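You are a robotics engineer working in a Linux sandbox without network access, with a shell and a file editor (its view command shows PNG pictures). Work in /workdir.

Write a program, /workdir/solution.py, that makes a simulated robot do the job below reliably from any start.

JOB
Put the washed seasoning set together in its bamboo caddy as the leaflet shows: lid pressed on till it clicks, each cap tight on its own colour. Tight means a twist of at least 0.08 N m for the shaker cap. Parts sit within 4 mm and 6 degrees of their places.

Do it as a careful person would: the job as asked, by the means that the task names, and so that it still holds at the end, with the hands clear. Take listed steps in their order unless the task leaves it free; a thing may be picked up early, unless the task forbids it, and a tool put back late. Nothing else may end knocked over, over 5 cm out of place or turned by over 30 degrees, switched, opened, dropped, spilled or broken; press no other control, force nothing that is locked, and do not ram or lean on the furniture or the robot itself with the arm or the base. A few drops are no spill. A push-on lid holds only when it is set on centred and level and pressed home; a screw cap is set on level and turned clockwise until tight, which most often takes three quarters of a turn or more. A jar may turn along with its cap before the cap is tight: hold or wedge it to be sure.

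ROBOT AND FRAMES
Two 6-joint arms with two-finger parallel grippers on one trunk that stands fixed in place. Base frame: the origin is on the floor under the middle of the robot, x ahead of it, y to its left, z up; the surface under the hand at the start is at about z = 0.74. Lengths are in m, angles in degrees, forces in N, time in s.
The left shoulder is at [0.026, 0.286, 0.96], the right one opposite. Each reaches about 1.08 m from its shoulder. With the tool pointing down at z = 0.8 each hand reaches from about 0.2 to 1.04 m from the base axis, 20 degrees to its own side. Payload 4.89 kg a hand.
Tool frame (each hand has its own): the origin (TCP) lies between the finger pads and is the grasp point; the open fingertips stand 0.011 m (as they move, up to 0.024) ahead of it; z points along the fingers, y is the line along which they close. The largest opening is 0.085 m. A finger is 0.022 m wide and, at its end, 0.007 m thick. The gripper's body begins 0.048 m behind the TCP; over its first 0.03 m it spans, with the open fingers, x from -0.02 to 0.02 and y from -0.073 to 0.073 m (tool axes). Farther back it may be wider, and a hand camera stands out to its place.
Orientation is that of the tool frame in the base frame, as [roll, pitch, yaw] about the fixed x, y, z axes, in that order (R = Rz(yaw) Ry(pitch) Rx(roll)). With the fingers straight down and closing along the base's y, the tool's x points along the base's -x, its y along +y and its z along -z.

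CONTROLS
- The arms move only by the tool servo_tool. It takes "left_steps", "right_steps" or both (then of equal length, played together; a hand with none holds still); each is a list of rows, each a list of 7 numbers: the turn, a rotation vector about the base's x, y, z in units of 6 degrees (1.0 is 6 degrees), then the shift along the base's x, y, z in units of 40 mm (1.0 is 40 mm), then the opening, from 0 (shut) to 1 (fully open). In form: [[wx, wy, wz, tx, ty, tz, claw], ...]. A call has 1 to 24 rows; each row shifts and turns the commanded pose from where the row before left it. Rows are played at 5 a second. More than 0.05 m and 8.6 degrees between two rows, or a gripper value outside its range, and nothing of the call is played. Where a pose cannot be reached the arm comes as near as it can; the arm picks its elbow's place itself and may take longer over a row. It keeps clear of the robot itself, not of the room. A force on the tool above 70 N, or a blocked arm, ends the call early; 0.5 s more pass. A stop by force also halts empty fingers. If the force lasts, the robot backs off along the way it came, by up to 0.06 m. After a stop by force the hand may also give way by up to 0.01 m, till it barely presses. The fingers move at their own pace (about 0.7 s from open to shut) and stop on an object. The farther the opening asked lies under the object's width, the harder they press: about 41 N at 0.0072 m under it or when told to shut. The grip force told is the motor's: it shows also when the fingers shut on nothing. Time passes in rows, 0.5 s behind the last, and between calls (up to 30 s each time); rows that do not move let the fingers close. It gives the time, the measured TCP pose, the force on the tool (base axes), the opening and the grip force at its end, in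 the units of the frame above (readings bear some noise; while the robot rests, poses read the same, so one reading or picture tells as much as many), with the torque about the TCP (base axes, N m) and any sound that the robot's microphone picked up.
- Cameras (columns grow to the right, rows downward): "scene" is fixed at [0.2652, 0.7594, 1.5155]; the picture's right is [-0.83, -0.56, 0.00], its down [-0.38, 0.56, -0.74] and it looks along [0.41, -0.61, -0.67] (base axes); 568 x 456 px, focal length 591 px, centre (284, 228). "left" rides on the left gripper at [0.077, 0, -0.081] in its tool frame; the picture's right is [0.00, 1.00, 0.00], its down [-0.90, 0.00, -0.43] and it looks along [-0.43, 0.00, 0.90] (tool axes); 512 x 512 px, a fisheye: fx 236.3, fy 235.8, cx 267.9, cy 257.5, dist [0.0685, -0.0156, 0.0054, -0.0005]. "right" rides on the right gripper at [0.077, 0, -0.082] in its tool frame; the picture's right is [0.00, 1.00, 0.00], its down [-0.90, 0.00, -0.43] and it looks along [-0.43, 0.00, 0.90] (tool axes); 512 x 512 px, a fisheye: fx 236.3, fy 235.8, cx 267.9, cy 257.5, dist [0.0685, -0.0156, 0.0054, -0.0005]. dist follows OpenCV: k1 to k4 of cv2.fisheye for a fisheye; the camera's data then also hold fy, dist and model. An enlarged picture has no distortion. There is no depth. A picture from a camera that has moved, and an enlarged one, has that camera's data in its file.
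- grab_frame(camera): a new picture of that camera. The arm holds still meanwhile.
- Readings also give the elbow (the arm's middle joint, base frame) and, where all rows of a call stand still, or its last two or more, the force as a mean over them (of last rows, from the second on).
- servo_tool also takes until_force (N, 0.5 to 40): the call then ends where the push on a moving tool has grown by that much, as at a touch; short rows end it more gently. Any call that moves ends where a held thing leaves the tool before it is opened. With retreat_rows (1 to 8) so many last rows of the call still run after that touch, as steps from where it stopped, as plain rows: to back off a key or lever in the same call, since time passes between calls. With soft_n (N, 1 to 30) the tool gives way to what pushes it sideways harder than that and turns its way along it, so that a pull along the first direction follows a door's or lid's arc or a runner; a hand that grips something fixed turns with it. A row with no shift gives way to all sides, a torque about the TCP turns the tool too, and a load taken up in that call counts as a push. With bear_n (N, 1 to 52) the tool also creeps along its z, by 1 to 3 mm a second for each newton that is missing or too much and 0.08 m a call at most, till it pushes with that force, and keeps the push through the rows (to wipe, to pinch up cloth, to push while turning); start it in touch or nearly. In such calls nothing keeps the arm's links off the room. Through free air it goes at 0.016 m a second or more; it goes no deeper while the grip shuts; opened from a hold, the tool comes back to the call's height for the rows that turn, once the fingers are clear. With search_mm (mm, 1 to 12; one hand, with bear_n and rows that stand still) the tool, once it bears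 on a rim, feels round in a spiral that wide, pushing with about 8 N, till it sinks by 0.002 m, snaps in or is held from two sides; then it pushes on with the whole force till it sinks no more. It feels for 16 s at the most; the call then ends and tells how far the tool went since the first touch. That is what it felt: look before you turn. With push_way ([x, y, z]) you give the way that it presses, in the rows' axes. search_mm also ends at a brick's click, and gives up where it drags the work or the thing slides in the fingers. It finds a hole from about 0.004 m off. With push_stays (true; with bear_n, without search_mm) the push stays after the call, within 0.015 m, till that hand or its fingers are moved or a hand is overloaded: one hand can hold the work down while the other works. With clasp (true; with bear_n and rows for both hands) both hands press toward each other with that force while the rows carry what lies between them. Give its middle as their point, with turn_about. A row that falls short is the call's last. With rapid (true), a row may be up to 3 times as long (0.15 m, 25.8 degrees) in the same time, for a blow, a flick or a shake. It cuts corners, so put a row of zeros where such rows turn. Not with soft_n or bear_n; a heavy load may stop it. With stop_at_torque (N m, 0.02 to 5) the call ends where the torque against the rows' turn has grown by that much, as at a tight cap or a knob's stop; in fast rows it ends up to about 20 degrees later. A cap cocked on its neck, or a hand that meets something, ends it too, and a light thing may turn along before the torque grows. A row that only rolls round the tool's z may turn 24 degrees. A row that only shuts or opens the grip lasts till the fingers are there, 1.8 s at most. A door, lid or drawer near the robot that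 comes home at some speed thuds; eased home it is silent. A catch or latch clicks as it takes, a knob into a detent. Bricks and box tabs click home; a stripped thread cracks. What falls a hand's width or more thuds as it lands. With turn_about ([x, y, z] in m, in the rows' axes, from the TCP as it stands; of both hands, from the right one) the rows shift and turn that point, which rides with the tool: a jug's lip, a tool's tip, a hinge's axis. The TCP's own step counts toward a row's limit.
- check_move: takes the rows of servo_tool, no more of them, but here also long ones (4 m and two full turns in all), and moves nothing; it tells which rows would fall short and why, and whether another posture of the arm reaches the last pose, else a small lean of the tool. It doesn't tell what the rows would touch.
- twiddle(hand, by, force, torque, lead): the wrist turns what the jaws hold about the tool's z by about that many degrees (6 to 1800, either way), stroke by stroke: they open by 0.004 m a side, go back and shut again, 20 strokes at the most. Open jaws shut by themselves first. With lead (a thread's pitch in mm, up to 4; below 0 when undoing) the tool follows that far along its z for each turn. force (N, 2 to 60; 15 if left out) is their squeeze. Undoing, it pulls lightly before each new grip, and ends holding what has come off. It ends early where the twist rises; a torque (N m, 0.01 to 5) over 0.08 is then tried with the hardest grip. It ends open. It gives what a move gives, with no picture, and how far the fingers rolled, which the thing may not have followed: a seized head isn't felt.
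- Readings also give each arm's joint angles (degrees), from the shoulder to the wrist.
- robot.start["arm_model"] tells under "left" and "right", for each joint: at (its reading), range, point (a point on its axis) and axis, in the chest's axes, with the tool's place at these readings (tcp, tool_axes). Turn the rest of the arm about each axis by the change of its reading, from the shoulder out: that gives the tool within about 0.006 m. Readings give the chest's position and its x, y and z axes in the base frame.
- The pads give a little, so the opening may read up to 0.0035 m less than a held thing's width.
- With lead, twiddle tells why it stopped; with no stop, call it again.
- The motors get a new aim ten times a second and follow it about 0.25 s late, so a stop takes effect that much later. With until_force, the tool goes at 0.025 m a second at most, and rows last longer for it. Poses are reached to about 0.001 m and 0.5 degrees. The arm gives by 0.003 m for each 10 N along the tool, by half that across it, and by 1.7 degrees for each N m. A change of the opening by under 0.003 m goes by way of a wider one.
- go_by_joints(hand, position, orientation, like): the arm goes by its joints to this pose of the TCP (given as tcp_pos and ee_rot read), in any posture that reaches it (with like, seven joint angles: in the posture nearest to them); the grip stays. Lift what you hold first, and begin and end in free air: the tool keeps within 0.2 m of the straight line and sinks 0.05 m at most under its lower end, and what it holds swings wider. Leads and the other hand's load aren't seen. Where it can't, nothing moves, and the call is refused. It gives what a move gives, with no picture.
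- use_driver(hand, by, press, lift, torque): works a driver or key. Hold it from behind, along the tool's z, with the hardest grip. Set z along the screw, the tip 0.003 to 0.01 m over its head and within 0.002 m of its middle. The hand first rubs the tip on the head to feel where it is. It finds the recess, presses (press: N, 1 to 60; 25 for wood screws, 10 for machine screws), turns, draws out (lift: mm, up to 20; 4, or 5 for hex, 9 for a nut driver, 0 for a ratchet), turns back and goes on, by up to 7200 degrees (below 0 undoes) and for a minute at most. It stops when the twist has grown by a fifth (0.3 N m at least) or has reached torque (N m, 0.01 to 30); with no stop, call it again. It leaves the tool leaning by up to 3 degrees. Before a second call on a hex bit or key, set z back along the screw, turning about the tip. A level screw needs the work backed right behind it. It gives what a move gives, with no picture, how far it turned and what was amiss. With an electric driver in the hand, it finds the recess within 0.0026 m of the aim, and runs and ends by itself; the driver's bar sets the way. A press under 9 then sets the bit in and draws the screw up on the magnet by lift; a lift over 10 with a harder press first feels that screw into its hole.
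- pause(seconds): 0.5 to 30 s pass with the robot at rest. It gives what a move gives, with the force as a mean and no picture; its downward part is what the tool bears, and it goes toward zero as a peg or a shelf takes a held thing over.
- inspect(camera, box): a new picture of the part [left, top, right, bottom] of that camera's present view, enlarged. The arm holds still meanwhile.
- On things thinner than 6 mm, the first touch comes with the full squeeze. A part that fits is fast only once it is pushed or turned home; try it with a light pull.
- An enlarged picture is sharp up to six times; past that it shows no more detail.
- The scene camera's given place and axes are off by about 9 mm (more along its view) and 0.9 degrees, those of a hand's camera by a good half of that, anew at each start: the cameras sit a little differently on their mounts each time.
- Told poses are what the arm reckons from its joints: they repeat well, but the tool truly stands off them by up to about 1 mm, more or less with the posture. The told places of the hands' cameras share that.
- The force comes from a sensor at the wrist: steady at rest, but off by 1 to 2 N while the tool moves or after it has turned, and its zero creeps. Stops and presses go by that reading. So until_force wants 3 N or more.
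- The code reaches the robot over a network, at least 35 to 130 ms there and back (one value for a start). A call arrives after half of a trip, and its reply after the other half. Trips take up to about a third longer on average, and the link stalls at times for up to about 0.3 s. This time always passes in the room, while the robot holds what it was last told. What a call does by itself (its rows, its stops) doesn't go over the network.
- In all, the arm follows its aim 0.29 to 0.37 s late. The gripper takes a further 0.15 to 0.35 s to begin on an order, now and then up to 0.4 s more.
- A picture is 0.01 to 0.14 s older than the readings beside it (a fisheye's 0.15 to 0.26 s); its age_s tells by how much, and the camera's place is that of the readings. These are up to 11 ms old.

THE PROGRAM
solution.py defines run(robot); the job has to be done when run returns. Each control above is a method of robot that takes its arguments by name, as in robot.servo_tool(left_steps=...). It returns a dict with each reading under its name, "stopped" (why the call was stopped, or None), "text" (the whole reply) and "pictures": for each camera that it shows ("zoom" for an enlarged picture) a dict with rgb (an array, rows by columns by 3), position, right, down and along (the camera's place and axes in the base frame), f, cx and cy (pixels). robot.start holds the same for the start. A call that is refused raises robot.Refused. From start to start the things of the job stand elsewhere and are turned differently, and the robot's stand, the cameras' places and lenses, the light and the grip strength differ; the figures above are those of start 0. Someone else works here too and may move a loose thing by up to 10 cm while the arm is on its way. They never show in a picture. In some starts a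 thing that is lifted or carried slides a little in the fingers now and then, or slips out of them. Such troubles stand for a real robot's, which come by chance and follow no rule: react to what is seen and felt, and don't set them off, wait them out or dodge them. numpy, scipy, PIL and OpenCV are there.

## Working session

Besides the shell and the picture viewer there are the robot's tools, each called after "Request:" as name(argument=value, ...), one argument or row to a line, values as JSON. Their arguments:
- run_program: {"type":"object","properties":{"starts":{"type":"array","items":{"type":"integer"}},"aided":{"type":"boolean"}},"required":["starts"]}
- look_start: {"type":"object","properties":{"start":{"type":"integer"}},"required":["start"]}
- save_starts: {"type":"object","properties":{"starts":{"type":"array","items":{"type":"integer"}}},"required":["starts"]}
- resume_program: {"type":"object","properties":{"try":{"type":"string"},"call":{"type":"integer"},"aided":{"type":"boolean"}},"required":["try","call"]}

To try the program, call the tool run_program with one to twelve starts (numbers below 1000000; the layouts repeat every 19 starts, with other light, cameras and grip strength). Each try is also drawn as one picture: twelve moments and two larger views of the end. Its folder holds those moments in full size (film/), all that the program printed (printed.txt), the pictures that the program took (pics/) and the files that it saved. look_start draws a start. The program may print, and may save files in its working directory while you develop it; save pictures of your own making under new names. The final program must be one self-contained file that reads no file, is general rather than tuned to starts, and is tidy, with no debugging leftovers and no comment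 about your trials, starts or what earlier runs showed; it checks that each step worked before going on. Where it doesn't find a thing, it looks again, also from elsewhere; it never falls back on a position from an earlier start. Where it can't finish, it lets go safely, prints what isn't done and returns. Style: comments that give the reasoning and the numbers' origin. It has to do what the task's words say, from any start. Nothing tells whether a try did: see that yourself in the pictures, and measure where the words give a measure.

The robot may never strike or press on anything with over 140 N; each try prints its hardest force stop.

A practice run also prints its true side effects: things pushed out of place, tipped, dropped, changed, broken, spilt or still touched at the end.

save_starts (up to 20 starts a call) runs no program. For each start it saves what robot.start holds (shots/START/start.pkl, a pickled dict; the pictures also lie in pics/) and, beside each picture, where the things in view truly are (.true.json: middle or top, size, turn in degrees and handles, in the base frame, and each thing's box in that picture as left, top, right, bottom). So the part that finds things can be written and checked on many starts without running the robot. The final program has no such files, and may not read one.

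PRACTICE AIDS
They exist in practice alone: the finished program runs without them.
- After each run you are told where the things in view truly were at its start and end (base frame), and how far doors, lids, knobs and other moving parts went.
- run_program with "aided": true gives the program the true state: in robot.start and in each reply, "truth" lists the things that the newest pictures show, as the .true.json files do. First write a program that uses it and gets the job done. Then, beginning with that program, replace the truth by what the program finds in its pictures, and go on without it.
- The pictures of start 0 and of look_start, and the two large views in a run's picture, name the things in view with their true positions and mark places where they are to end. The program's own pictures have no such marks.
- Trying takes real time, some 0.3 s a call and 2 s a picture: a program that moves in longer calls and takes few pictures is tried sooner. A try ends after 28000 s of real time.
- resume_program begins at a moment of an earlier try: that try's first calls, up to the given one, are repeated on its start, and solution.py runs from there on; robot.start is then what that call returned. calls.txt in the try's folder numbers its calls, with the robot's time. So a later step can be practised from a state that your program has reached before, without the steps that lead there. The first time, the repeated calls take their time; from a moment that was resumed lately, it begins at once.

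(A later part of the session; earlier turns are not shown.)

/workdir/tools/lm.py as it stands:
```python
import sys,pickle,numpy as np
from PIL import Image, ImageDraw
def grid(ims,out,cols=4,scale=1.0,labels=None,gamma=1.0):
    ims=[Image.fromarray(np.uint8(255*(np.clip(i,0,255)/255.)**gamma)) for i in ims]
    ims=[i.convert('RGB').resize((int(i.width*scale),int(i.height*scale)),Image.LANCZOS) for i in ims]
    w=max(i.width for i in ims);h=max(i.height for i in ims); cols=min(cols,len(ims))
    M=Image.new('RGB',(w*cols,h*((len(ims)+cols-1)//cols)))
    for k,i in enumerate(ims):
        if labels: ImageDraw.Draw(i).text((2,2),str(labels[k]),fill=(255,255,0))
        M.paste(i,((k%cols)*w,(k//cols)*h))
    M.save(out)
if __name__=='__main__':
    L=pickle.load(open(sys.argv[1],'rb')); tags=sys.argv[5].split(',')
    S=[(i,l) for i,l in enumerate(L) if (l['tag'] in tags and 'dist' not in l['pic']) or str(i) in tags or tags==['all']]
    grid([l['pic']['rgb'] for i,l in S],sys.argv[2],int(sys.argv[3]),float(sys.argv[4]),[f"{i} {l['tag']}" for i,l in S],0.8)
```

```bash
cd /workdir && cat src/g_plan.py src/h_scene.py src/z_dev.py
```

```text
# ---------------------------------------------------------------- planning

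@dataclass(eq=False)
class Grasp:
    grip: Grip
    lean: int
    tool: np.ndarray    # in the part's frame

    @property
    def opened(self):
        return round(self.grip.width + 2 * self.grip.gap)

    @property
    def cost(self):
        """Leaning lengthens the reach but uses less of the pads. One way it also lowers the camera."""
        return self.grip.cost + abs(self.lean) * (1.3 if self.lean < 0 else 1.0)


@dataclass(eq=False)
class Transfer:
    cost: float
    thing: Thing
    arm: Arm
    grasp: Grasp
    goal: np.ndarray            # the part's pose at the end
    seat: np.ndarray = None     # the same in its base's frame; None where it is only set on the table

    @property
    def arrived(self):
        return self.thing.rests_at(self.goal, 3 * MM if self.seat is None else self.thing.proud)


@functools.lru_cache(maxsize=None)
def grasps_of(kind):
    grasps = []
    for grip in kind.grips:
        sides = (0, 180) if grip.x or grip.y or grip.every == 360 else (0,)
        leans = range(-grip.most_lean, grip.most_lean + 1, 5)
        for around, side, lean in itertools.product(range(0, 360, grip.every), sides, leans):
            tip = grip.low + PAD_HALF_WIDTH * abs(np.sin(np.radians(lean)))
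            middle = (tip + grip.top) / 2
            back = fingertip(grip.width) - (middle - tip) / np.cos(np.radians(lean))
            spot = turn("z", around) @ upright(grip.x * MM, grip.y * MM, middle * MM, grip.yaw + side)
            grasps.append(Grasp(grip, lean, spot @ turn("y", lean) @ DOWN @ shift(z=-back * MM)))
    return grasps


def clearance(points, things):
    """The least distance from the points to the things, up to 30 mm."""
    least = 0.03
    for thing in things:
        around = thing.kind.radius + thing.kind.height + least
        near = points[length(points - thing.pose[:3, 3]) < around]
        if len(near):
            least = min(least, thing.distance(near).min())
    return least


def crowding(tool, opening, things):
    """A cost for the hand at this pose: none with 8 mm of room all round, endless under 1 mm."""
    points = carry(tool, hand_points(opening))
    bulk = points[hand_points(opening)[:, 2] < -0.02]
    room = min(clearance(points, things), bulk[:, 2].min() - TABLE) / MM
    return np.inf if room < 1 else 0.7 * max(0.0, 8 - room) ** 2


STROKE_STEP = 7.5       # degrees in a row; the limit is 8.6
THREAD = 560            # degrees from setting a cap on to tight


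def stroke(arm, tool, opening, centre, step, others):
    """The poses through which a hand can swing on about a cap's plumb line."""
    poses = np.array([swung(tool, centre, angle) for angle in np.arange(step, 360 * np.sign(step), step)])
    poses = poses[:np.argmin(arm.reaches(poses, 2 * MM))]
    return list(itertools.takewhile(lambda pose: crowding(pose, opening, others) < 25, poses))


def screwing_cost(arm, tool, opening, centre, others):
    """Five for each stroke. A leaning hand swings on a cone, of which the arm reaches only a part."""
    ahead, back = (STROKE_STEP * len(stroke(arm, tool, opening, centre, step, others))
                   for step in (-STROKE_STEP, STROKE_STEP))
    return 5 * (THREAD - ahead) / (ahead + back) if ahead >= 45 else np.inf


def best_transfer(arms, grasps, thing, start, goals, others, seating, limit=np.inf):
    """The cheapest way for one hand to bring a part to one of the goals, or None. No start: it is in the hand."""
    goals = [pose for goal in goals for pose in thing.kind.alike(goal)]
    tools = np.array([grasp.tool for grasp in grasps])
    puts = np.array(goals)[:, None] @ tools
    dislikes = np.array([grasp.cost for grasp in grasps])
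    for mishap in thing.mishaps:
        dislikes += 20 * (length(tools[:, :3, 3] - mishap[:3, 3]) < 0.015) * (np.abs(tools[:, :3, 1] @ mishap[:3, 1]) > 0.9)
    options = []
    for arm in arms:
        # The part must be able to go straight up and down; 3 mm are kept for what a closer look may change.
        spare = 0 if start is None else 3 * MM
        able = arm.reaches(puts, spare) & arm.reaches(shift(z=thing.depth * seating + 0.012) @ puts, spare)
        roll = arm.posture(puts)[1]
        costs = dislikes + abs(roll) / 60
        if start is not None:
            takes = start @ tools
            able &= arm.reaches(takes, spare) & arm.reaches(shift(z=0.05) @ takes) & (takes[:, 2, 2] < -0.6)
            costs += abs(arm.posture(takes)[1] - roll) / 60
        options += [(costs[i, k], arm, i, k) for i, k in zip(*np.nonzero(able))]
    best, at_start, at_goal = None, {}, {}
    for cost, arm, i, k in sorted(options, key=lambda option: option[0]):
        if cost >= limit:
            break
        opened = grasps[k].opened
        if k not in at_start:
            at_start[k] = 0 if start is None else crowding(start @ tools[k], opened, others)
        cost += at_start[k]
        if cost >= limit:
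            continue
        key = arm.side, opened, (puts[i, k].round(4) + 0.0).tobytes()
        if key not in at_goal:
            at_goal[key] = crowding(puts[i, k], opened, others)
            if seating and thing.kind is CAP:
                at_goal[key] += screwing_cost(arm, puts[i, k], opened, goals[i][:3, 3], others)
        cost += at_goal[key]
        if cost < limit:
            best, limit = Transfer(cost, thing, arm, grasps[k], goals[i]), cost
    return best


def resting_places(arms, thing, others, area):
    """Some free places on the table for a part on its way, each with a cost; the best first.

    `area` is a polygon that is known to be table. A place should leave 40 mm for the fingers
    and lie where both hands reach it upright.
    """
    low, high = area.min(axis=0), area.max(axis=0)
    grid = itertools.product(np.arange(low[0], high[0], 0.015), np.arange(low[1], high[1], 0.015))
    spots = np.array([(x, y, TABLE + 5 * MM) for x, y in grid if cv2.pointPolygonTest(area, (x, y), False) >= 0])
    room = np.full(len(spots), 1.0)
    for other in others:
        room = np.minimum(room, other.distance(spots) - thing.kind.radius)
        if other.kind in (FRAME, TUB):
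            room[length(spots - other.pose[:3, 3]) < other.kind.radius] = 0
    spots = spots[:, :2]
    farthest = np.max([length(spots - arm.base[:2]) for arm in arms], axis=0)
    costs = 600 * np.maximum(0, 0.04 - room) + 100 * np.maximum(0, farthest - 0.86)
    costs += 10 * (length(spots - thing.base.pose[:2, 3]) + length(spots - thing.pose[:2, 3]))
    costs[room < 0.012] = np.inf
    for _ in range(8):
        k = np.argmin(costs)
        if costs[k] < np.inf:
            for yaw in range(0, thing.kind.period or 1, 30):
                yield upright(*spots[k], TABLE, yaw), costs[k]
        costs[length(spots - spots[k]) < 0.06] = np.inf


def free_seats(arms, thing, others):
    """Where a part may go. Far seats come first, while their neighbours leave room for any grip."""
    seats = [thing.base.pose @ seat for seat in thing.seats]
    seats = [seat for seat in seats if not any(other.seated and other.kind is thing.kind
                                               and apart(other.pose, seat) < 0.02 for other in others)]
    far = [seat for seat in seats if all(arm.posture(shift(z=0.14) @ seat @ DOWN)[0] < 0 for arm in arms)]
    return far or seats


def plan(arms, thing, goals, others, area, begun=None):
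    """The next transfer for a part: to one of its seats, or first to a place from where that goes better.

    If the part is in a hand already, `begun` is the transfer that it was taken for.
    """
    if begun:
        first_leg = functools.partial(best_transfer, [begun.arm], [begun.grasp], thing, None)
    else:
        first_leg = functools.partial(best_transfer, arms, grasps_of(thing.kind), thing, thing.pose)
    best, limit = first_leg(goals, others, True) if goals else None, np.inf
    if best:
        best.seat = inverse(thing.base.pose) @ best.goal
        # Setting a part down on the way is worth it only if it saves 25 degrees of lean or the like.
        limit = 0 if begun or best.arrived else best.cost - 25
    for place, cost in resting_places(arms, thing, others, area) if limit > 0 else ():
        first = cost < limit and first_leg([place], others, False, limit - cost)
        if not first:
            continue
        cost += first.cost
        if goals:
            second = best_transfer(arms, grasps_of(thing.kind), thing, place, goals, others, True, limit - cost)
            cost += second.cost if second else np.inf
        if cost < limit:
            best, limit = first, cost
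    return best


# ---------------------------------------------------------------- knowing where things are

FOUND = 0.55        # share of its edges by which a thing is known in a close view; it mostly shows over 0.8
LOOKOUT = 0.31      # the hand's height over the table for a wide view; it clears the leaflet's top
# Where the camera goes (x, y). The first four show the whole table, the others show it from elsewhere.
LOOKOUTS = [(0.78, y) for y in (0.15, 0.45, -0.15, -0.45)]
MORE_LOOKOUTS = [(x, y) for x in (0.62, 0.9) for y in (0.6, 0.3, 0.0, -0.3, -0.6)]


class Scene:
    """The arms and the things on the table: finds the things and moves the hands clear of them."""

    def __init__(self, robot):
        readings = dict(robot.start)
        self.arms = [Arm(robot, side, readings) for side in HANDS]
        self.caddy, self.leaflet = Thing("caddy", CADDY), Thing("leaflet", LEAFLET)
        self.parts = leaflet_steps(self.caddy)
        self.things = [self.caddy, self.leaflet, *self.parts]
        self.carried = None     # the transfer under way while a hand holds a part

    def others(self, *left_out):
        return [thing for thing in self.things if thing.found and thing not in left_out]

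    def load_of(self, arm):
        return self.carried.thing if self.carried and self.carried.arm is arm else None

    def travel(self, arm, goal):
        for other in self.arms:
            if other is not arm:
                self.park(other)
        self.fly(arm, goal)

    def park(self, arm):
        """Takes a hand to its own end of the table, unless it is out of the way already."""
        if arm.sign * arm.aim[1, 3] < 0.45:
            self.fly(arm, shift(0.68, 0.52 * arm.sign, TABLE + 0.2) @ DOWN)

    def fly(self, arm, goal):
        """Straight up, across above all parts, and straight down to the goal."""
        load = self.load_of(arm)
        points = np.r_[hand_points(round(max(arm.opening, 0))), hand_points(round(arm.claw))]
        if load:
            points = np.r_[points, carry(inverse(self.carried.grasp.tool), load.kind.hull)]
        floor = max([TABLE + SHAKER.height] + [part.hull[:, 2].max() for part in self.others(load, self.leaflet)]) + 0.015

        def aloft(pose):
            return shift(z=max(0.0, floor - carry(pose, points)[:, 2].min())) @ pose

        def room(poses):
            return min(clearance(carry(pose, points), self.others(self.caddy, *self.parts)) for pose in poses)

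        # Where the hand or its load would swing too near the leaflet, the way bends toward the robot.
        up, over = aloft(arm.aim), aloft(goal)
        for back in (0, 0.05, 0.1, 0.15, 0.2):
            stops = [up, shift(-back) @ up, shift(-back) @ over, over] if back else [up, over]
            across = [aloft(pose) for leg in itertools.pairwise(stops) for pose in arm.line(*leg)]
            if room(across) > 0.7 * room([up, over]):
                break
        arm.play(arm.line(arm.aim, up, 0.03) + across + arm.line(over, goal, 0.03))
        arm.settle()
        if load:
            load.pose = arm.pose @ inverse(self.carried.grasp.tool)

    def look_down(self, x, y):
        """Takes a free hand's camera over that spot, the fingers toward the middle, and returns the arm."""
        arm = min(self.arms, key=lambda arm: (self.load_of(arm) is not None, -arm.sign * y))
        if self.caddy.found and not arm.calibrated:
            self.calibrate(arm)
        arm.claw = FULLY_OPEN
        self.travel(arm, upright(x, y, TABLE + LOOKOUT, -90 * arm.sign) @ DOWN @ shift(-arm.mount[0, 3]))
        return arm

    def find_missing(self):
        """Looks for the caddy, then for the leaflet and the parts, from as many places as it takes."""
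        for group in ([self.caddy], self.parts):
            missing = [thing for thing in group if not thing.found]
            lookouts = LOOKOUTS + MORE_LOOKOUTS
            last_seen = [thing.pose[:2, 3] for thing in missing if thing.pose is not None]
            if last_seen:
                lookouts.sort(key=lambda spot: length(spot - last_seen[0]))
            while missing:
                if not lookouts:
                    raise GiveUp(f"the {missing[0].name} is nowhere to be seen")
                self.discover(self.look_down(*lookouts.pop(0)), missing)
                missing = [thing for thing in missing if not thing.found]
            if not self.leaflet.found:
                self.find_leaflet()

    def discover(self, arm, missing):
        """Picks likely places from a wide view, and makes sure of each in an enlarged one."""
        wide = arm.look()
        gains = colour_gains(wide)
        show("wide", self.caddy, wide, np.eye(4), 0)  #dev
        for sought in {(thing.kind, thing.kind.patch.colour or thing.colour): thing for thing in missing}.values():
            kind = sought.kind
            for guess in candidates(wide, gains, sought, self.others()):
                if all(thing.found for thing in missing if thing.kind is kind):
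                    break
                view = arm.look(carry(guess, kind.hull))
                covers = view.in_front(kind, guess, self.others())
                pose, share = search(view, kind, guess, 4 * MM, 180 if kind is DIPPER else 6, FROM_AFAR, covers)
                left = [thing for thing in missing if thing.kind is kind and not thing.found]
                colour = colour_of(view, gains, kind, pose, covers) if kind.paint and len(left) > 1 else left[0].colour
                show("seek", sought, view, pose, share)  #dev
                thing = next((thing for thing in left if thing.colour == colour), None)
                taken = any(other.distance(carry(pose, [0, 0, 8 * MM])) < 0 for other in self.others())
                if thing and share > FOUND and not taken and Outline(view, kind.shape, pose, covers).share_seen > 0.7:
                    self.place(thing, upright(*pose[:2, 3], TABLE, yaw_of(pose)))

    def place(self, thing, pose):
        """Notes where a thing is. What sits in the caddy has gone where the caddy went."""
        if thing is self.caddy and not thing.found:
            for part in self.parts:
                if part.seated:
                    part.pose, part.found = pose @ inverse(thing.pose) @ part.pose, True
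        thing.pose, thing.found = pose, True

    def lose(self, thing):
        """Marks a thing that isn't where it was, so that it is looked for."""
        lost = [self.caddy, *(part for part in self.parts if part.seated)] if thing.seated or thing is self.caddy else [thing]
        for each in lost:
            each.found = False
        raise Trouble(f"the {thing.name} is not where it was")

    def find_leaflet(self):
        """The leaflet's board faces the robot from behind the caddy, leaning back by 30 degrees."""
        arm = self.arms[0]
        if not arm.calibrated:
            self.calibrate(arm)
        x, y = self.caddy.pose[:2, 3]
        for aside in (0, 0.2, -0.2):
            self.travel(arm, shift(x - 0.05, y + aside, TABLE + LOOKOUT) @ turn("y", -35) @ DOWN)
            view = arm.look()
            pose, share = search(view, LEAFLET, shift(x + 0.25, y + aside, TABLE) @ turn("y", 30), 0.14, 25, FROM_AFAR)
            show("leaf", self.leaflet, view, pose, share)  #dev
            # Its printed grid lets a wrong pose show up to 0.7 of the edges.
            if share > 0.75:
                return self.place(self.leaflet, pose)
        raise GiveUp("the leaflet is nowhere to be seen")

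    def calibrate(self, arm):
        """Finds the camera's true place on the hand from eight views of the caddy.

        Rolling the hand on the spot shows the camera's offset; doing so at two heights shows its slant.
        """
        poses, cameras, seen, caddy = [], [], [], self.caddy.pose
        arm.claw = FULLY_OPEN
        for back, height, rolls in ((0.0, 0.135, (-135, -45, 45, 135)), (0.14, 0.33, (135, 45, -45, -135))):
            spot = arm.drawn_in(shift(*self.caddy.pose[:2, 3] + [-back, back * arm.sign], TABLE + height) @ DOWN)
            for roll in rolls:
                self.travel(arm, swung(spot, spot[:3, 3], roll + arm.posture(spot)[2]))
                view = arm.look(carry(caddy, CADDY.hull))
                covers = view.in_front(CADDY, caddy, self.others(self.caddy))
                caddy, share = search(view, CADDY, caddy, 0.03, 4, FROM_AFAR, covers)
                show("cal", self.caddy, view, caddy, share)  #dev
                if share < FOUND:
                    self.lose(self.caddy)
                poses.append(arm.pose)
                cameras.append(camera_pose(view.lens))
                seen.append(inverse(view.pose) @ caddy)
        arm.match_readings(poses, cameras)
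        mount, self.caddy.pose, miss = true_mount(arm.told_mount, list(zip(cameras @ inverse(arm.told_mount), seen)))
        note("mount", arm.side, _d(arm.told_mount, mount), round(miss / MM, 2), (arm.told_mount[:3, 3] / MM).round(2), _d(np.eye(4), nudged(np.eye(4), arm.bias)))  #dev
        # Sightings agree to 1 mm unless the caddy was moved meanwhile.
        if miss > 2 * MM:
            self.lose(self.caddy)
        arm.mount, arm.calibrated = mount, True

    def measure(self, arm, thing, give=STANDING, about=None):
        """A close look at a thing, or at its part round a point. Returns the pose seen, or None."""
        points = carry(thing.pose, thing.kind.shape.points)
        view = arm.look(points[length(points - (thing.pose[:3, 3] if about is None else about)) < 0.095])
        covers = view.in_front(thing.kind, thing.pose, self.others(thing))
        pose, share = fit(view, thing.kind.shape, thing.pose, give, 4 * MM, covers)
        if share < 0.8:
            pose, share = max((pose, share), search(view, thing.kind, thing.pose, 0.015, 15, give, covers), key=lambda item: item[1])
        show("meas", thing, view, pose, share)  #dev
        return thing.kind.nearest_alike(pose, thing.pose) if share > FOUND else None

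    def confirm(self, arm, thing, about=None):
        """Brings a resting thing's pose up to date. Its height and slant are known better than they are seen."""
        pose = self.measure(arm, thing, STANDING, about)
        if pose is None:
            self.lose(thing)
        thing.pose = nudged(thing.pose, change_between(thing.pose, pose) * [1, 1, 0, 0, 0, 1])

    def check_around(self, arm, spot, left_out):
        """Makes sure that the loose things near a spot have not been moved, as far as they show."""
        view = arm.look()
        for thing in self.others(self.leaflet, *left_out):
            if not thing.seated and thing.distance(spot) < 0.15:
                covers = view.in_front(thing.kind, thing.pose, self.others(thing))
                if Outline(view, thing.kind.shape, thing.pose, covers).share_seen > 0.6:
                    pose, share = fit(view, thing.kind.shape, thing.pose, STANDING, 4 * MM, covers)
                    if share < 0.55: show("near", thing, view, pose, share)  #dev
                    if share < 0.35:
                        self.lose(thing)




# ======================================================================== DEV ONLY
import pickle, time, traceback
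_LOG = open("log.txt", "w")
_VIEWS = []
_STATE = {"n": 0, "t": 0, "truth": None}
np.set_printoptions(suppress=True, linewidth=200)


def note(*a):
    print(f"[{_STATE['n']} {_STATE['t']:.0f}s]", *a, file=_LOG, flush=True)


def _d(a, b):
    return (change_between(a, b) * [1e3, 1e3, 1e3, 57.3, 57.3, 57.3]).round(1)


def show(tag, thing, view, pose, share):
    ref = inverse(view.tool) if tag == "held" else np.eye(4)
    note(f"  v{len(_VIEWS)}", tag, thing.name, "%.2f" % share, "F" if "dist" in view.lens else "", _d(ref @ thing.pose, ref @ pose) if thing.pose is not None and tag not in ("seek", "wide") else (pose[:3, 3].round(3).tolist(), round(yaw_of(pose))))
    job = _STATE["job"]
    pic = dict(view.lens)
    pic["rgb"] = cv2.imencode(".png", np.uint8(pic["rgb"]))[1]
    _VIEWS.append(dict(tag=tag, name=thing.name, index=job.things.index(thing), pic=pic, tool=view.tool, mount=view.mount, opening=view.opening,
                       pose=pose, prior=thing.pose, share=share, world=[t.pose for t in job.things], found=[t.found for t in job.things], seated=[t.seated for t in job.things],
                       mounts=[a.mount for a in job.arms], n=_STATE["n"]))


class _Spy:
    def __init__(self, robot):
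        self._robot, self.start, self.Refused = robot, robot.start, robot.Refused

    def __getattr__(self, name):
        def call(**kw):
            r = getattr(self._robot, name)(**kw)
            _STATE["n"] += 1
            _STATE["t"] = r.get("t", _STATE["t"])
            odd = [k for k in r["text"].split("\n") if not k.startswith(("left_", "right_", "t:", "chest", "left joints", "right joints", "taken")) and "times" not in k and "as much as was asked" not in k]
            if odd:
                note("   !", name, odd)
            return r
        return call


_run = run


def run(robot):
    t0 = time.time()
    try:
        _run(_Spy(robot))
    except Exception:
        note(traceback.format_exc())
        print("CRASH", traceback.format_exc()[-300:])
    note("END real %.0f cpu %.0f" % (time.time() - t0, time.process_time()))
    pickle.dump(_VIEWS, open("views.pkl", "wb"))
```

```bash
cd /workdir && ls runs/012_start38 && cat runs/012_start38/log.txt | cut -c1-220 | head -150
```

```text
calls.txt
film
film.png
log.txt
pics
printed.txt
solution.py
views.pkl
[5 9s]   v0 wide caddy 0.00 F ([0.0, 0.0, 0.0], 0)
[6 9s]   v1 seek caddy 0.96  ([0.785, 0.044, 0.729], -90)
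[9 16s]   v2 cal caddy 0.95 F [ -1.2   5.1 -10.1   0.2   0.    0. ]
[12 22s]   v3 cal caddy 0.94 F [  2.8  -0.8 -10.7   0.1   0.1  -0. ]
[15 27s]   v4 cal caddy 0.94 F [  9.1   3.1 -10.3  -0.    0.   -0. ]
[18 33s]   v5 cal caddy 0.94 F [  5.    9.  -10.3   0.2  -0.1  -0.1]
[21 37s]   v6 cal caddy 0.96  [  4.2   9.9 -10.5   0.2  -0.1  -0. ]
[24 42s]   v7 cal caddy 0.97  [ 9.5  3.  -9.9  0.  -0.2  0. ]
[27 48s]   v8 cal caddy 0.97  [  2.7  -1.7 -11.3  -0.    0.2   0. ]
[30 53s]   v9 cal caddy 0.97  [ -2.2   4.8 -12.6   0.3   0.2  -0. ]
[30 53s]     misses [[-0.0, 0.0, 0.6, -0.0, -0.2, 0.0], [-0.1, 0.0, 0.0, 0.3, -0.1, -0.0], [0.2, -0.1, 0.4, 0.2, 0.2, 0.0], [0.2, -0.2, 0.4, 0.0, 0.2, -0.0], [-0.4, 0.1, 0.1, 0.0, 0.1, -0.0], [0.0, 0.1, -0.2, 0.2, -0.0, 
[30 53s] mount left [  3.9   1.8 -10.8  -0.3   0.   -0.1] 0.83 [ 76.91   0.04 -80.52] [ 0.6 -0.7 -0.1 -0.1 -0.  -0. ]
[34 62s]   v10 leaf leaflet 0.98 F ([0.982, 0.005, 0.737], 7)
[37 68s]   v11 wide caddy 0.00 F ([0.0, 0.0, 0.0], 0)
[38 68s]   v12 seek tub 0.97  ([0.801, 0.282, 0.74], 0)
[39 68s]   v13 seek dipper well 0.99  ([0.621, -0.037, 0.741], 36)
[40 68s]   v14 seek corner cup 0.81  ([0.729, -0.143, 0.74], 11)
[41 68s]   v15 seek corner cup 0.41  ([1.004, -0.038, 0.736], 154)
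[42 68s]   v16 seek corner cup 0.38  ([0.401, 0.152, 0.741], -86)
[43 68s]   v17 seek dipper 0.90  ([0.61, 0.062, 0.74], 143)
[44 68s]   v18 seek seal frame 1.00  ([0.626, 0.259, 0.74], -2)
[45 68s]     hues 129.29845
[45 68s]   v19 seek green cap 0.97  ([0.824, -0.201, 0.739], 0)
[46 68s]     hues 40.716896
[46 68s]   v20 seek yellow cap 0.97  ([0.602, 0.121, 0.74], 0)
[47 68s]   v21 seek yellow cap 0.39  ([0.572, -0.103, 0.741], 0)
[50 86s]   v22 wide caddy 0.00 F ([0.0, 0.0, 0.0], 0)
[51 86s]   v23 seek lid 1.00  ([0.718, 0.484, 0.74], -5)
[56 104s]   v24 cal caddy 0.90 F [-1.8 -7.4 -8.1  0.1 -0.2  0.3]
[59 109s]   v25 cal caddy 0.95 F [ 7.3 -5.1 -8.3  0.2 -0.   0.2]
[62 115s]   v26 cal caddy 0.94 F [ 4.6  4.3 -7.9  0.2  0.   0.2]
[65 120s]   v27 cal caddy 0.94 F [-4.6  1.5 -8.1  0.1 -0.1  0.2]
[68 125s]   v28 cal caddy 0.91  [-5.2  2.2 -8.4  0.1 -0.1  0.3]
[71 130s]   v29 cal caddy 0.96  [ 3.9  5.3 -8.4  0.1  0.1  0.2]
[74 135s]   v30 cal caddy 0.98  [ 6.8 -3.9 -7.2  0.3  0.1  0.2]
[77 141s]   v31 cal caddy 0.96  [-2.8 -6.7 -7.4  0.3 -0.   0.3]
[77 141s]     misses [[0.0, 0.2, -0.1, 0.2, 0.1, 0.0], [-0.1, -0.2, -0.3, -0.0, 0.1, -0.0], [-0.1, -0.1, 0.1, 0.1, -0.2, -0.0], [-0.1, -0.2, -0.2, 0.3, -0.2, -0.0], [0.1, -0.2, 0.3, 0.3, -0.2, 0.0], [0.1, 0.2, -0.2, 0.0,
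[77 141s] mount right [ 6.8  2.3 -8.   0.2 -0.   0.3] 0.44 [ 76.92   0.03 -81.87] [-0.4  0.7 -0.2 -0.1 -0.   0. ]
[81 150s]   v32 wide caddy 0.00 F ([0.0, 0.0, 0.0], 0)
[82 150s]   v33 seek corner cup 0.90  ([0.951, -0.286, 0.74], -19)
[83 150s]   v34 seek corner cup 0.87  ([0.563, -0.12, 0.74], 146)
[84 150s]     hues 120.66246
[84 150s]   v35 seek red shaker 0.83  ([0.683, -0.231, 0.739], 24)
[85 150s]     hues 6.4326897
[85 150s]   v36 seek red shaker 0.79  ([0.632, -0.359, 0.74], -17)
[86 150s]   v37 seek red shaker 0.76  ([0.761, -0.319, 0.74], -24)
[87 150s]   v38 seek red cap 0.46  ([0.618, -0.037, 0.739], 0)
[88 150s]   v39 seek red cap 0.99  ([0.586, -0.21, 0.74], 0)
[91 160s]   v40 wide caddy 0.00 F ([0.0, 0.0, 0.0], 0)
[92 160s]   v41 seek corner cup 0.86  ([0.641, -0.469, 0.741], -58)
[92 160s] PLAN tub left 0 2.7 True 0
[98 173s]   v42 meas tub 0.80  [ 0.1 -1.   0.   0.1 -0.   0.1]
[101 178s] grip 2.9 22.4 [-0.3  0.1  0.3]
[105 185s]   v43 held tub 0.39  [ 1.1  0.1  1.9 -0.2  0.5  0.3]
[106 185s]   v44 held tub 0.46  [ 0.4  0.4 13.3 -0.4 -0.4  0. ]
[107 185s]   v45 held tub 0.47  [ 3.9  0.1 11.7 -0.1  5.4 -0.1]
[107 185s] TROUBLE the tub can't be made out in the hand
[109 188s] PLAN tub left 0 2.7 True 0
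[113 193s]   v46 held tub 0.38  [-0.4  0.6  0.9 -0.4 -0.2 -0.1]
[114 193s]   v47 held tub 0.39  [ 1.3  0.2 -0.8 -0.2 -1.2  0.3]
[115 193s]   v48 held tub 0.33  [-8.1  0.2 -7.6 -0.1 -8.9  0. ]
[115 193s] TROUBLE the tub can't be made out in the hand
[117 196s] PLAN tub left 0 2.7 True 0
[121 201s]   v49 held tub 0.41  [-0.3  0.7 -0.  -0.3 -0.2  0. ]
[122 201s]   v50 held tub 0.39  [ 1.4  0.3 -1.6 -0.2 -1.1  0.4]
[123 201s]   v51 held tub 0.38  [ 1.5  0.5 -4.2 -0.3 -1.2  0.2]
[123 201s] TROUBLE the tub can't be made out in the hand
[125 205s] PLAN tub left 0 2.7 True 0
[129 209s]   v52 held tub 0.38  [-0.3 -0.  -0.4  0.1 -0.2 -0.1]
[130 209s]   v53 held tub 0.38  [-0.2  0.  -3.5  0.1 -0.1 -0.1]
[131 209s]   v54 held tub 0.42  [ 1.7 -0.2 -2.6  0.1 -1.   0.4]
[131 209s] TROUBLE the tub can't be made out in the hand
[133 213s] PLAN tub left 0 2.7 True 0
[137 218s]   v55 held tub 0.38  [ 0.1 -0.9 -0.6  0.4  0.2 -0.2]
[138 218s]   v56 held tub 0.33  [ 0.3 -0.6 -4.2  0.5  1.2 -0.2]
[139 218s]   v57 held tub 0.39  [ 1.8 -0.5 -3.8  0.4 -1.4  0.3]
[139 218s] TROUBLE the tub can't be made out in the hand
[141 221s] PLAN tub left 0 2.7 True 0
[145 226s]   v58 held tub 0.34  [-0.3 -0.1 -1.4  0.2 -0.1 -0.2]
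[146 226s]   v59 held tub 0.36  [ 0.2 -0.7 -3.8  0.5  0.9 -0. ]
[147 226s]   v60 held tub 0.38  [ 1.8 -0.5 -3.3  0.3 -1.4  0.3]
[147 226s] TROUBLE the tub can't be made out in the hand
[149 229s] PLAN tub left 0 2.7 True 0
[153 234s]   v61 held tub 0.35  [-0.3 -0.7 -0.   0.3  0.  -0.3]
[154 234s]   v62 held tub 0.39  [ 1.5 -0.8 -1.8  0.3 -0.1 -0.1]
[155 234s]   v63 held tub 0.36  [ 1.3 -0.5 -2.7  0.1 -1.7 -0.1]
[155 234s] TROUBLE the tub can't be made out in the hand
[157 237s] PLAN tub left 0 2.7 True 0
[161 242s]   v64 held tub 0.38  [-0.2 -0.6 -0.9  0.2 -0.1 -0.2]
[162 242s]   v65 held tub 0.38  [ 2.3 -0.5 -2.8  0.2  2.5 -0.1]
[163 242s]   v66 held tub 0.37  [ 1.7 -0.5 -1.8  0.1 -1.4 -0. ]
[163 242s] TROUBLE the tub can't be made out in the hand
[164 245s]    ! servo_tool ['stopped in row 6 (left hand): the held thing left the tool; the commanded pose is now the measured one']
[164 245s] PLAN tub left 0 2.7 True 0
[167 250s] TROUBLE the tub has slipped out
[173 260s]   v67 wide caddy 0.00 F ([0.0, 0.0, 0.0], 0)
[176 266s]   v68 wide caddy 0.00 F ([0.0, 0.0, 0.0], 0)
[179 270s]   v69 wide caddy 0.00 F ([0.0, 0.0, 0.0], 0)
[184 283s]   v70 wide caddy 0.00 F ([0.0, 0.0, 0.0], 0)
[189 294s]   v71 wide caddy 0.00 F ([0.0, 0.0, 0.0], 0)
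[192 299s]   v72 wide caddy 0.00 F ([0.0, 0.0, 0.0], 0)
[195 304s]   v73 wide caddy 0.00 F ([0.0, 0.0, 0.0], 0)
[200 315s]   v74 wide caddy 0.00 F ([0.0, 0.0, 0.0], 0)
[203 320s]   v75 wide caddy 0.00 F ([0.0, 0.0, 0.0], 0)
[208 332s]   v76 wide caddy 0.00 F ([0.0, 0.0, 0.0], 0)
[211 339s]   v77 wide caddy 0.00 F ([0.0, 0.0, 0.0], 0)
[216 350s]   v78 wide caddy 0.00 F ([0.0, 0.0, 0.0], 0)
[217 350s]   v79 seek tub 0.39  ([0.679, 0.847, 0.74], -2)
[218 350s]   v80 seek tub 0.37  ([0.654, 0.818, 0.744], 0)
[221 357s]   v81 wide caddy 0.00 F ([0.0, 0.0, 0.0], 0)
[224 363s]   v82 wide caddy 0.00 F ([0.0, 0.0, 0.0], 0)
[224 363s] END real 472 cpu 61
```

```bash
cd /workdir && export OMP_NUM_THREADS=1 OPENBLAS_NUM_THREADS=1 && cat tools/sv.py tools/lib.py && python3 tools/sv.py 012 38 a 3 1 42 43r 43 44 46r 46 && cat runs/012_start53/log.txt | cut -c1-200 | grep -v "cal caddy\|seek\|hues\|misses" | head -150
```

```text
# usage: sv.py run start out cols scale idx...
exec(open('/workdir/tools/lib.py').read())
run,s,out,cols,sc=sys.argv[1:6]
R=pickle.load(open(glob.glob(f'/workdir/runs/{run}_*{s}*/views.pkl')[0],'rb'))
ims=[]
for a in sys.argv[6:]:
    i=int(a.rstrip('rw')); r=R[i]; v=mkview(r); T=world(r); th=T[r['index']]
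    items=[] if a.endswith('r') or r['tag']=='wide' else [(th.kind.shape,r['pose'],(255,0,255))]
    if a.endswith('w'): items+=[(t.kind.shape,t.pose,(0,255,255)) for t in T if t.found and t is not th]
    cov=[] if r['tag'] in('held','wide') else [t for t in T if t.found and t is not th]
    im=overlay(v,items,2,covers=cov)
    cv2.putText(im,f"{i} {r['tag']} {r['name']} {r['share']:.2f}",(8,30),0,1,(255,255,0),2)
    ims.append(im)
grid(ims,f'/workdir/v/{out}.png',int(cols),float(sc))
import pickle,json,sys,time,types,glob,os
sys.path.insert(0,'/workdir/tools')
for f in sorted(glob.glob('/workdir/src/[a-y]_*.py')): exec(compile(open(f).read(),f,'exec'))
from lm import grid
np.set_printoptions(suppress=True,linewidth=200,precision=3)
def note(*a): pass
def mkview(r):
    if r['pic']['rgb'].ndim<3: r['pic']['rgb']=cv2.imdecode(r['pic']['rgb'],1)
    return View(r['pic'],r['tool'],r['mount'],r['opening'])
def world(r):
    c=Thing('caddy',CADDY); T=[c,Thing('leaflet',LEAFLET)]+leaflet_steps(c)
    for t,p,f,se in zip(T,r['world'],r['found'],r['seated']): t.pose,t.found,t.seated=p,f,se
    return T
def overlay(view,items,scale=2,gamma=0.8,covers=()):
    im=np.uint8(255*(np.clip(view.rgb,0,255)/255)**gamma)
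    im=cv2.resize(im,None,fx=scale,fy=scale,interpolation=cv2.INTER_CUBIC)
    for shape,pose,col in items:
        try: o=Outline(view,shape,pose,covers)
        except Exception as e: print(e); continue
        for p in o.pixels:
            cv2.circle(im,tuple(int(round(v*16)) for v in (p+0.5)*scale-0.5),24,col,-1,cv2.LINE_AA,4)
    return im
def D(a,b): return (change_between(a,b)*[1e3,1e3,1e3,57.3,57.3,57.3]).round(1)
NAMES={'tub':'clear tub','dipper':'little dipper','lid':'tub lid','green shaker':'peppercorn shaker','yellow shaker':'cumin shaker','red shaker':'chilli shaker','green cap':'shaker cap','yellow cap':'shaker cap','red cap':'shaker cap','caddy':'bamboo caddy'}
def truth(s):
    s%=19; T={}
    for c in ('scene','left','right'):
        for t in json.load(open(f'/workdir/shots/{s}/pics/000_{c}.true.json'))['things']: T[(t['name'],tuple(t['centre']))]=t
    T=list(T.values())
    if s==8: T.append(dict(name='bamboo caddy',centre=[0.89,0.047,0.752],yaw=-90))
    if s==16: T.append(dict(name='bamboo caddy',centre=[0.84,0.047,0.752],yaw=-90))
    return T
[5 10s]   v0 wide caddy 0.00 F ([0.0, 0.0, 0.0], 0)
[30 54s] mount left [-1.   1.1 -5.4 -0.4 -0.2  0.5] 0.54 [ 76.91   0.08 -80.84] [ 0.5  0.1 -0.   0.   0.1  0. ]
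[34 63s]   v10 leaf leaflet 0.97 F ([1.098, 0.153, 0.739], 5)
[37 70s]   v11 wide caddy 0.00 F ([0.0, 0.0, 0.0], 0)
[49 86s]   v21 wide caddy 0.00 F ([0.0, 0.0, 0.0], 0)
[76 142s] mount right [  2.8  -2.7 -10.7   0.1   0.3   0.7] 0.43 [ 76.91  -0.01 -82.15] [-0.8  0.3  0.3 -0.   0.1 -0. ]
[80 151s]   v31 wide caddy 0.00 F ([0.0, 0.0, 0.0], 0)
[88 161s]   v37 wide caddy 0.00 F ([0.0, 0.0, 0.0], 0)
[89 161s] PLAN tub left 0 2.7 True 1
[95 175s]   v39 meas tub 0.80  [-0.4 -0.6 -0.   0.   0.1  0. ]
[98 180s] grip 2.9 31.0 [0.1 0.  0.4]
[102 187s]   v40 held tub 0.88  [ 0.   0.  -0.2  0.  -0.1 -0. ]
[103 187s]   v41 meas caddy 0.97  [-1.1  0.9  0.1 -0.  -0.1 -0.1]
[105 191s] down 0 True [-0.3 -0.4  0.5 -0.   0.1 -0.2] [ 0.  -0.3  0.9]
[109 196s]   v42 meas tub 0.80  [-0.8  0.  -0.  -0.   0.2 -0.2]
[109 196s] PLAN dipper well left 0 29.5 True 0
[113 200s]   v43 meas dipper well 0.02  [ 13.5  -5.2  -0.    0.    0.  -15. ]
[113 200s] TROUBLE the dipper well is not where it was
[118 211s]   v44 wide caddy 0.00 F ([0.0, 0.0, 0.0], 0)
[119 211s] PLAN dipper well left 0 29.5 True 1
[123 220s]   v46 meas dipper well 0.96  [-0.5  1.   0.2 -0.   0.  -0.2]
[126 225s] grip 29.3 36.2 [0. 0. 0.]
[130 231s]   v47 held dipper well 0.94  [ 0.2 -0.3 -0.5  0.1 -0.1 -0. ]
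[131 231s]   v48 meas tub 0.92  [ 0.4 -0.   0.  -0.   0.   0. ]
[133 237s] down 0 True [-0.  -0.6  4.6 -0.3  0.2  0.2] [-0.2  0.2  0.4]
[134 237s]   v49 held dipper well 0.94  [ 0.1 -0.  -0.1  0.  -0.   0. ]
[136 240s] down 1 True [ 0.1 -0.4  0.6  0.  -0.2 -0.4] [-0.1 -0.5  0.8]
[140 244s]   v50 meas dipper well 0.94  [-0.2  0.1  0.6 -0.1  0.  -0.4]
[140 244s] PLAN corner cup left 0 2.3 True 12
[144 249s]   v51 meas corner cup 0.83  [-1.1  1.4  0.1  0.  -0.   0.4]
[147 254s] grip 2.9 30.3 [-0.4 -0.2  0.1]
[152 264s]   v52 held corner cup 0.77  [-0.1  0.  -0.2  0.1 -0.2 -0.2]
[153 264s]   v53 meas tub 0.92  [-0.2 -0.8 -0.1  0.  -0.1 -0. ]
[155 271s] down 0 True [ 0.9  0.1  0.2  0.1 -0.3  0.4] [-0.2  0.2  1.2]
[159 276s]   v54 meas corner cup 0.85  [ 1.  -0.3 -0.6 -0.1 -0.4  0.4]
[159 276s] PLAN corner cup right -15 3 True 27
[165 287s]   v55 meas corner cup 0.93  [ 0.5  0.5  0.3  0.  -0.1  0.1]
[168 291s] grip 2.9 30.9 [0.6 0.5 0.2]
[172 298s]   v56 held corner cup 0.93  [-0.3  0.4 -0.8 -0.2 -0.5 -0.2]
[173 298s]   v57 meas tub 0.86  [ 1.9 -0.5 -0.3 -0.1 -0.   0.2]
[175 304s] down 0 True [0.  0.7 0.6 0.3 0.2 0.3] [0.  0.5 0.7]
[179 309s]   v58 meas corner cup 0.93  [ 0.5  0.3  0.2  0.  -0.6  0.3]
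[179 309s] PLAN corner cup left 0 3 True 3
[185 321s]   v59 meas corner cup 0.94  [-0.   0.7  0.2 -0.  -0.1 -0. ]
[188 325s] grip 2.9 30.5 [-0.2  0.   0.5]
[192 334s]   v60 held corner cup 0.96  [ 0.1  0.6 -0.5  0.3 -0.2  0.4]
[193 334s]   v61 meas tub 0.91  [-1.9  1.  -0.2 -0.   0.  -0.1]
[195 340s] down 0 True [ 0.9 -0.8  0.4 -0.1 -0.3 -0.2] [-0.1 -0.2  0.3]
[199 345s]   v62 meas corner cup 0.93  [ 1.  -0.4  0.1  0.6 -0.2 -0.2]
[199 345s] PLAN corner cup right 0 3 False 1
[205 354s]   v63 meas corner cup 0.94  [ 0.4  0.1  0.4  0.  -0.1  0. ]
[208 358s] grip 2.9 30.9 [-0.3  0.3  0. ]
[212 366s]   v64 held corner cup 0.94  [ 0.1 -0.1 -0.6  0.3 -0.3 -0.1]
[215 369s] down 0 True [ 1.4 -0.2  0.7 -0.4 -0.5  0.4] [1.  0.4 0.3]
[219 373s]   v65 meas corner cup 0.93  [ 1.   0.2  0.4  0.1 -0.2  0.3]
[219 373s] PLAN corner cup left 0 3 True 2
[225 385s]   v66 meas corner cup 0.92  [-1.4 -0.6  0.2 -0.  -0.  -0. ]
[228 390s] grip 2.9 31.1 [0.1 0.  0.1]
[233 400s]   v67 held corner cup 0.94  [-0.3 -0.5 -0.9  0.2 -0.1  0. ]
[234 400s]   v68 meas tub 0.91  [ 0.4 -0.5  0.3 -0.  -0.   0.2]
[236 406s] down 0 True [ 0.4 -0.5  0.4 -0.1  0.   0.2] [-0.7 -0.1  0.9]
[240 410s]   v69 meas corner cup 0.95  [ 1.3 -0.4 -0.5  0.  -0.8  0.1]
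[240 410s] PLAN dipper right 40 3.2 False 43
[247 426s]   v70 meas dipper 0.86  [ 0.1 -1.  -0.   0.1  0.  -2.9]
[250 432s] grip 3.6 31.1 [ 0.1 -0.4  0. ]
[254 440s]   v71 held dipper 0.00  [0. 0. 0. 0. 0. 0.]
[255 440s]   v72 held dipper 0.00  [0. 0. 0. 0. 0. 0.]
[256 440s]   v73 held dipper 0.00  [0. 0. 0. 0. 0. 0.]
[256 440s] TROUBLE the dipper can't be made out in the hand
[258 444s] PLAN dipper right 40 3.2 False 41
[264 460s]   v74 held dipper 0.00  [0. 0. 0. 0. 0. 0.]
[265 460s]   v75 held dipper 0.00  [0. 0. 0. 0. 0. 0.]
[266 460s]   v76 held dipper 0.00  [0. 0. 0. 0. 0. 0.]
[266 460s] TROUBLE the dipper can't be made out in the hand
[268 464s] PLAN dipper right 40 3.2 False 41
[272 469s]   v77 held dipper 0.00  [0. 0. 0. 0. 0. 0.]
[273 469s]   v78 held dipper 0.00  [0. 0. 0. 0. 0. 0.]
[274 469s]   v79 held dipper 0.00  [0. 0. 0. 0. 0. 0.]
[274 469s] TROUBLE the dipper can't be made out in the hand
[276 473s] PLAN dipper right 40 3.2 False 41
[280 479s]   v80 held dipper 0.00  [0. 0. 0. 0. 0. 0.]
[281 479s]   v81 held dipper 0.00  [0. 0. 0. 0. 0. 0.]
[282 479s]   v82 held dipper 0.00  [0. 0. 0. 0. 0. 0.]
[282 479s] TROUBLE the dipper can't be made out in the hand
[284 483s] PLAN dipper right 40 3.2 False 41
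[288 489s]   v83 held dipper 0.00  [0. 0. 0. 0. 0. 0.]
[289 489s]   v84 held dipper 0.00  [0. 0. 0. 0. 0. 0.]
[290 489s]   v85 held dipper 0.00  [0. 0. 0. 0. 0. 0.]
[290 489s] TROUBLE the dipper can't be made out in the hand
[292 493s] PLAN dipper right 40 3.2 False 41
[296 499s]   v86 held dipper 0.00  [0. 0. 0. 0. 0. 0.]
[297 499s]   v87 held dipper 0.00  [0. 0. 0. 0. 0. 0.]
[298 499s]   v88 held dipper 0.00  [0. 0. 0. 0. 0. 0.]
[298 499s] TROUBLE the dipper can't be made out in the hand
[300 502s] PLAN dipper right 40 3.2 False 41
[304 508s]   v89 held dipper 0.00  [0. 0. 0. 0. 0. 0.]
[305 508s]   v90 held dipper 0.00  [0. 0. 0. 0. 0. 0.]
[306 508s]   v91 held dipper 0.00  [0. 0. 0. 0. 0. 0.]
[306 508s] TROUBLE the dipper can't be made out in the hand
[308 512s] PLAN dipper right 40 3.2 False 41
[312 518s]   v92 held dipper 0.00  [0. 0. 0. 0. 0. 0.]
[313 518s]   v93 held dipper 0.00  [0. 0. 0. 0. 0. 0.]
[314 518s]   v94 held dipper 0.00  [0. 0. 0. 0. 0. 0.]
[314 518s] TROUBLE the dipper can't be made out in the hand
[316 522s] PLAN dipper right 40 3.2 False 41
[320 528s]   v95 held dipper 0.00  [0. 0. 0. 0. 0. 0.]
[321 528s]   v96 held dipper 0.00  [0. 0. 0. 0. 0. 0.]
[322 528s]   v97 held dipper 0.00  [0. 0. 0. 0. 0. 0.]
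[322 528s] TROUBLE the dipper can't be made out in the hand
[324 532s] PLAN dipper right 40 3.2 False 41
[328 538s]   v98 held dipper 0.00  [0. 0. 0. 0. 0. 0.]
[329 538s]   v99 held dipper 0.00  [0. 0. 0. 0. 0. 0.]
[330 538s]   v100 held dipper 0.00  [0. 0. 0. 0. 0. 0.]
[330 538s] TROUBLE the dipper can't be made out in the hand
[332 542s] PLAN dipper right 40 3.2 False 41
[336 547s]   v101 held dipper 0.00  [0. 0. 0. 0. 0. 0.]
[337 547s]   v102 held dipper 0.00  [0. 0. 0. 0. 0. 0.]
[338 547s]   v103 held dipper 0.00  [0. 0. 0. 0. 0. 0.]
[338 547s] TROUBLE the dipper can't be made out in the hand
[340 551s] PLAN dipper right 40 3.2 False 41
[345 564s]   v104 held dipper 0.00  [0. 0. 0. 0. 0. 0.]
[346 564s]   v105 held dipper 0.00  [0. 0. 0. 0. 0. 0.]
[347 564s]   v106 held dipper 0.00  [0. 0. 0. 0. 0. 0.]
[356 587s] END real 725 cpu 51
```

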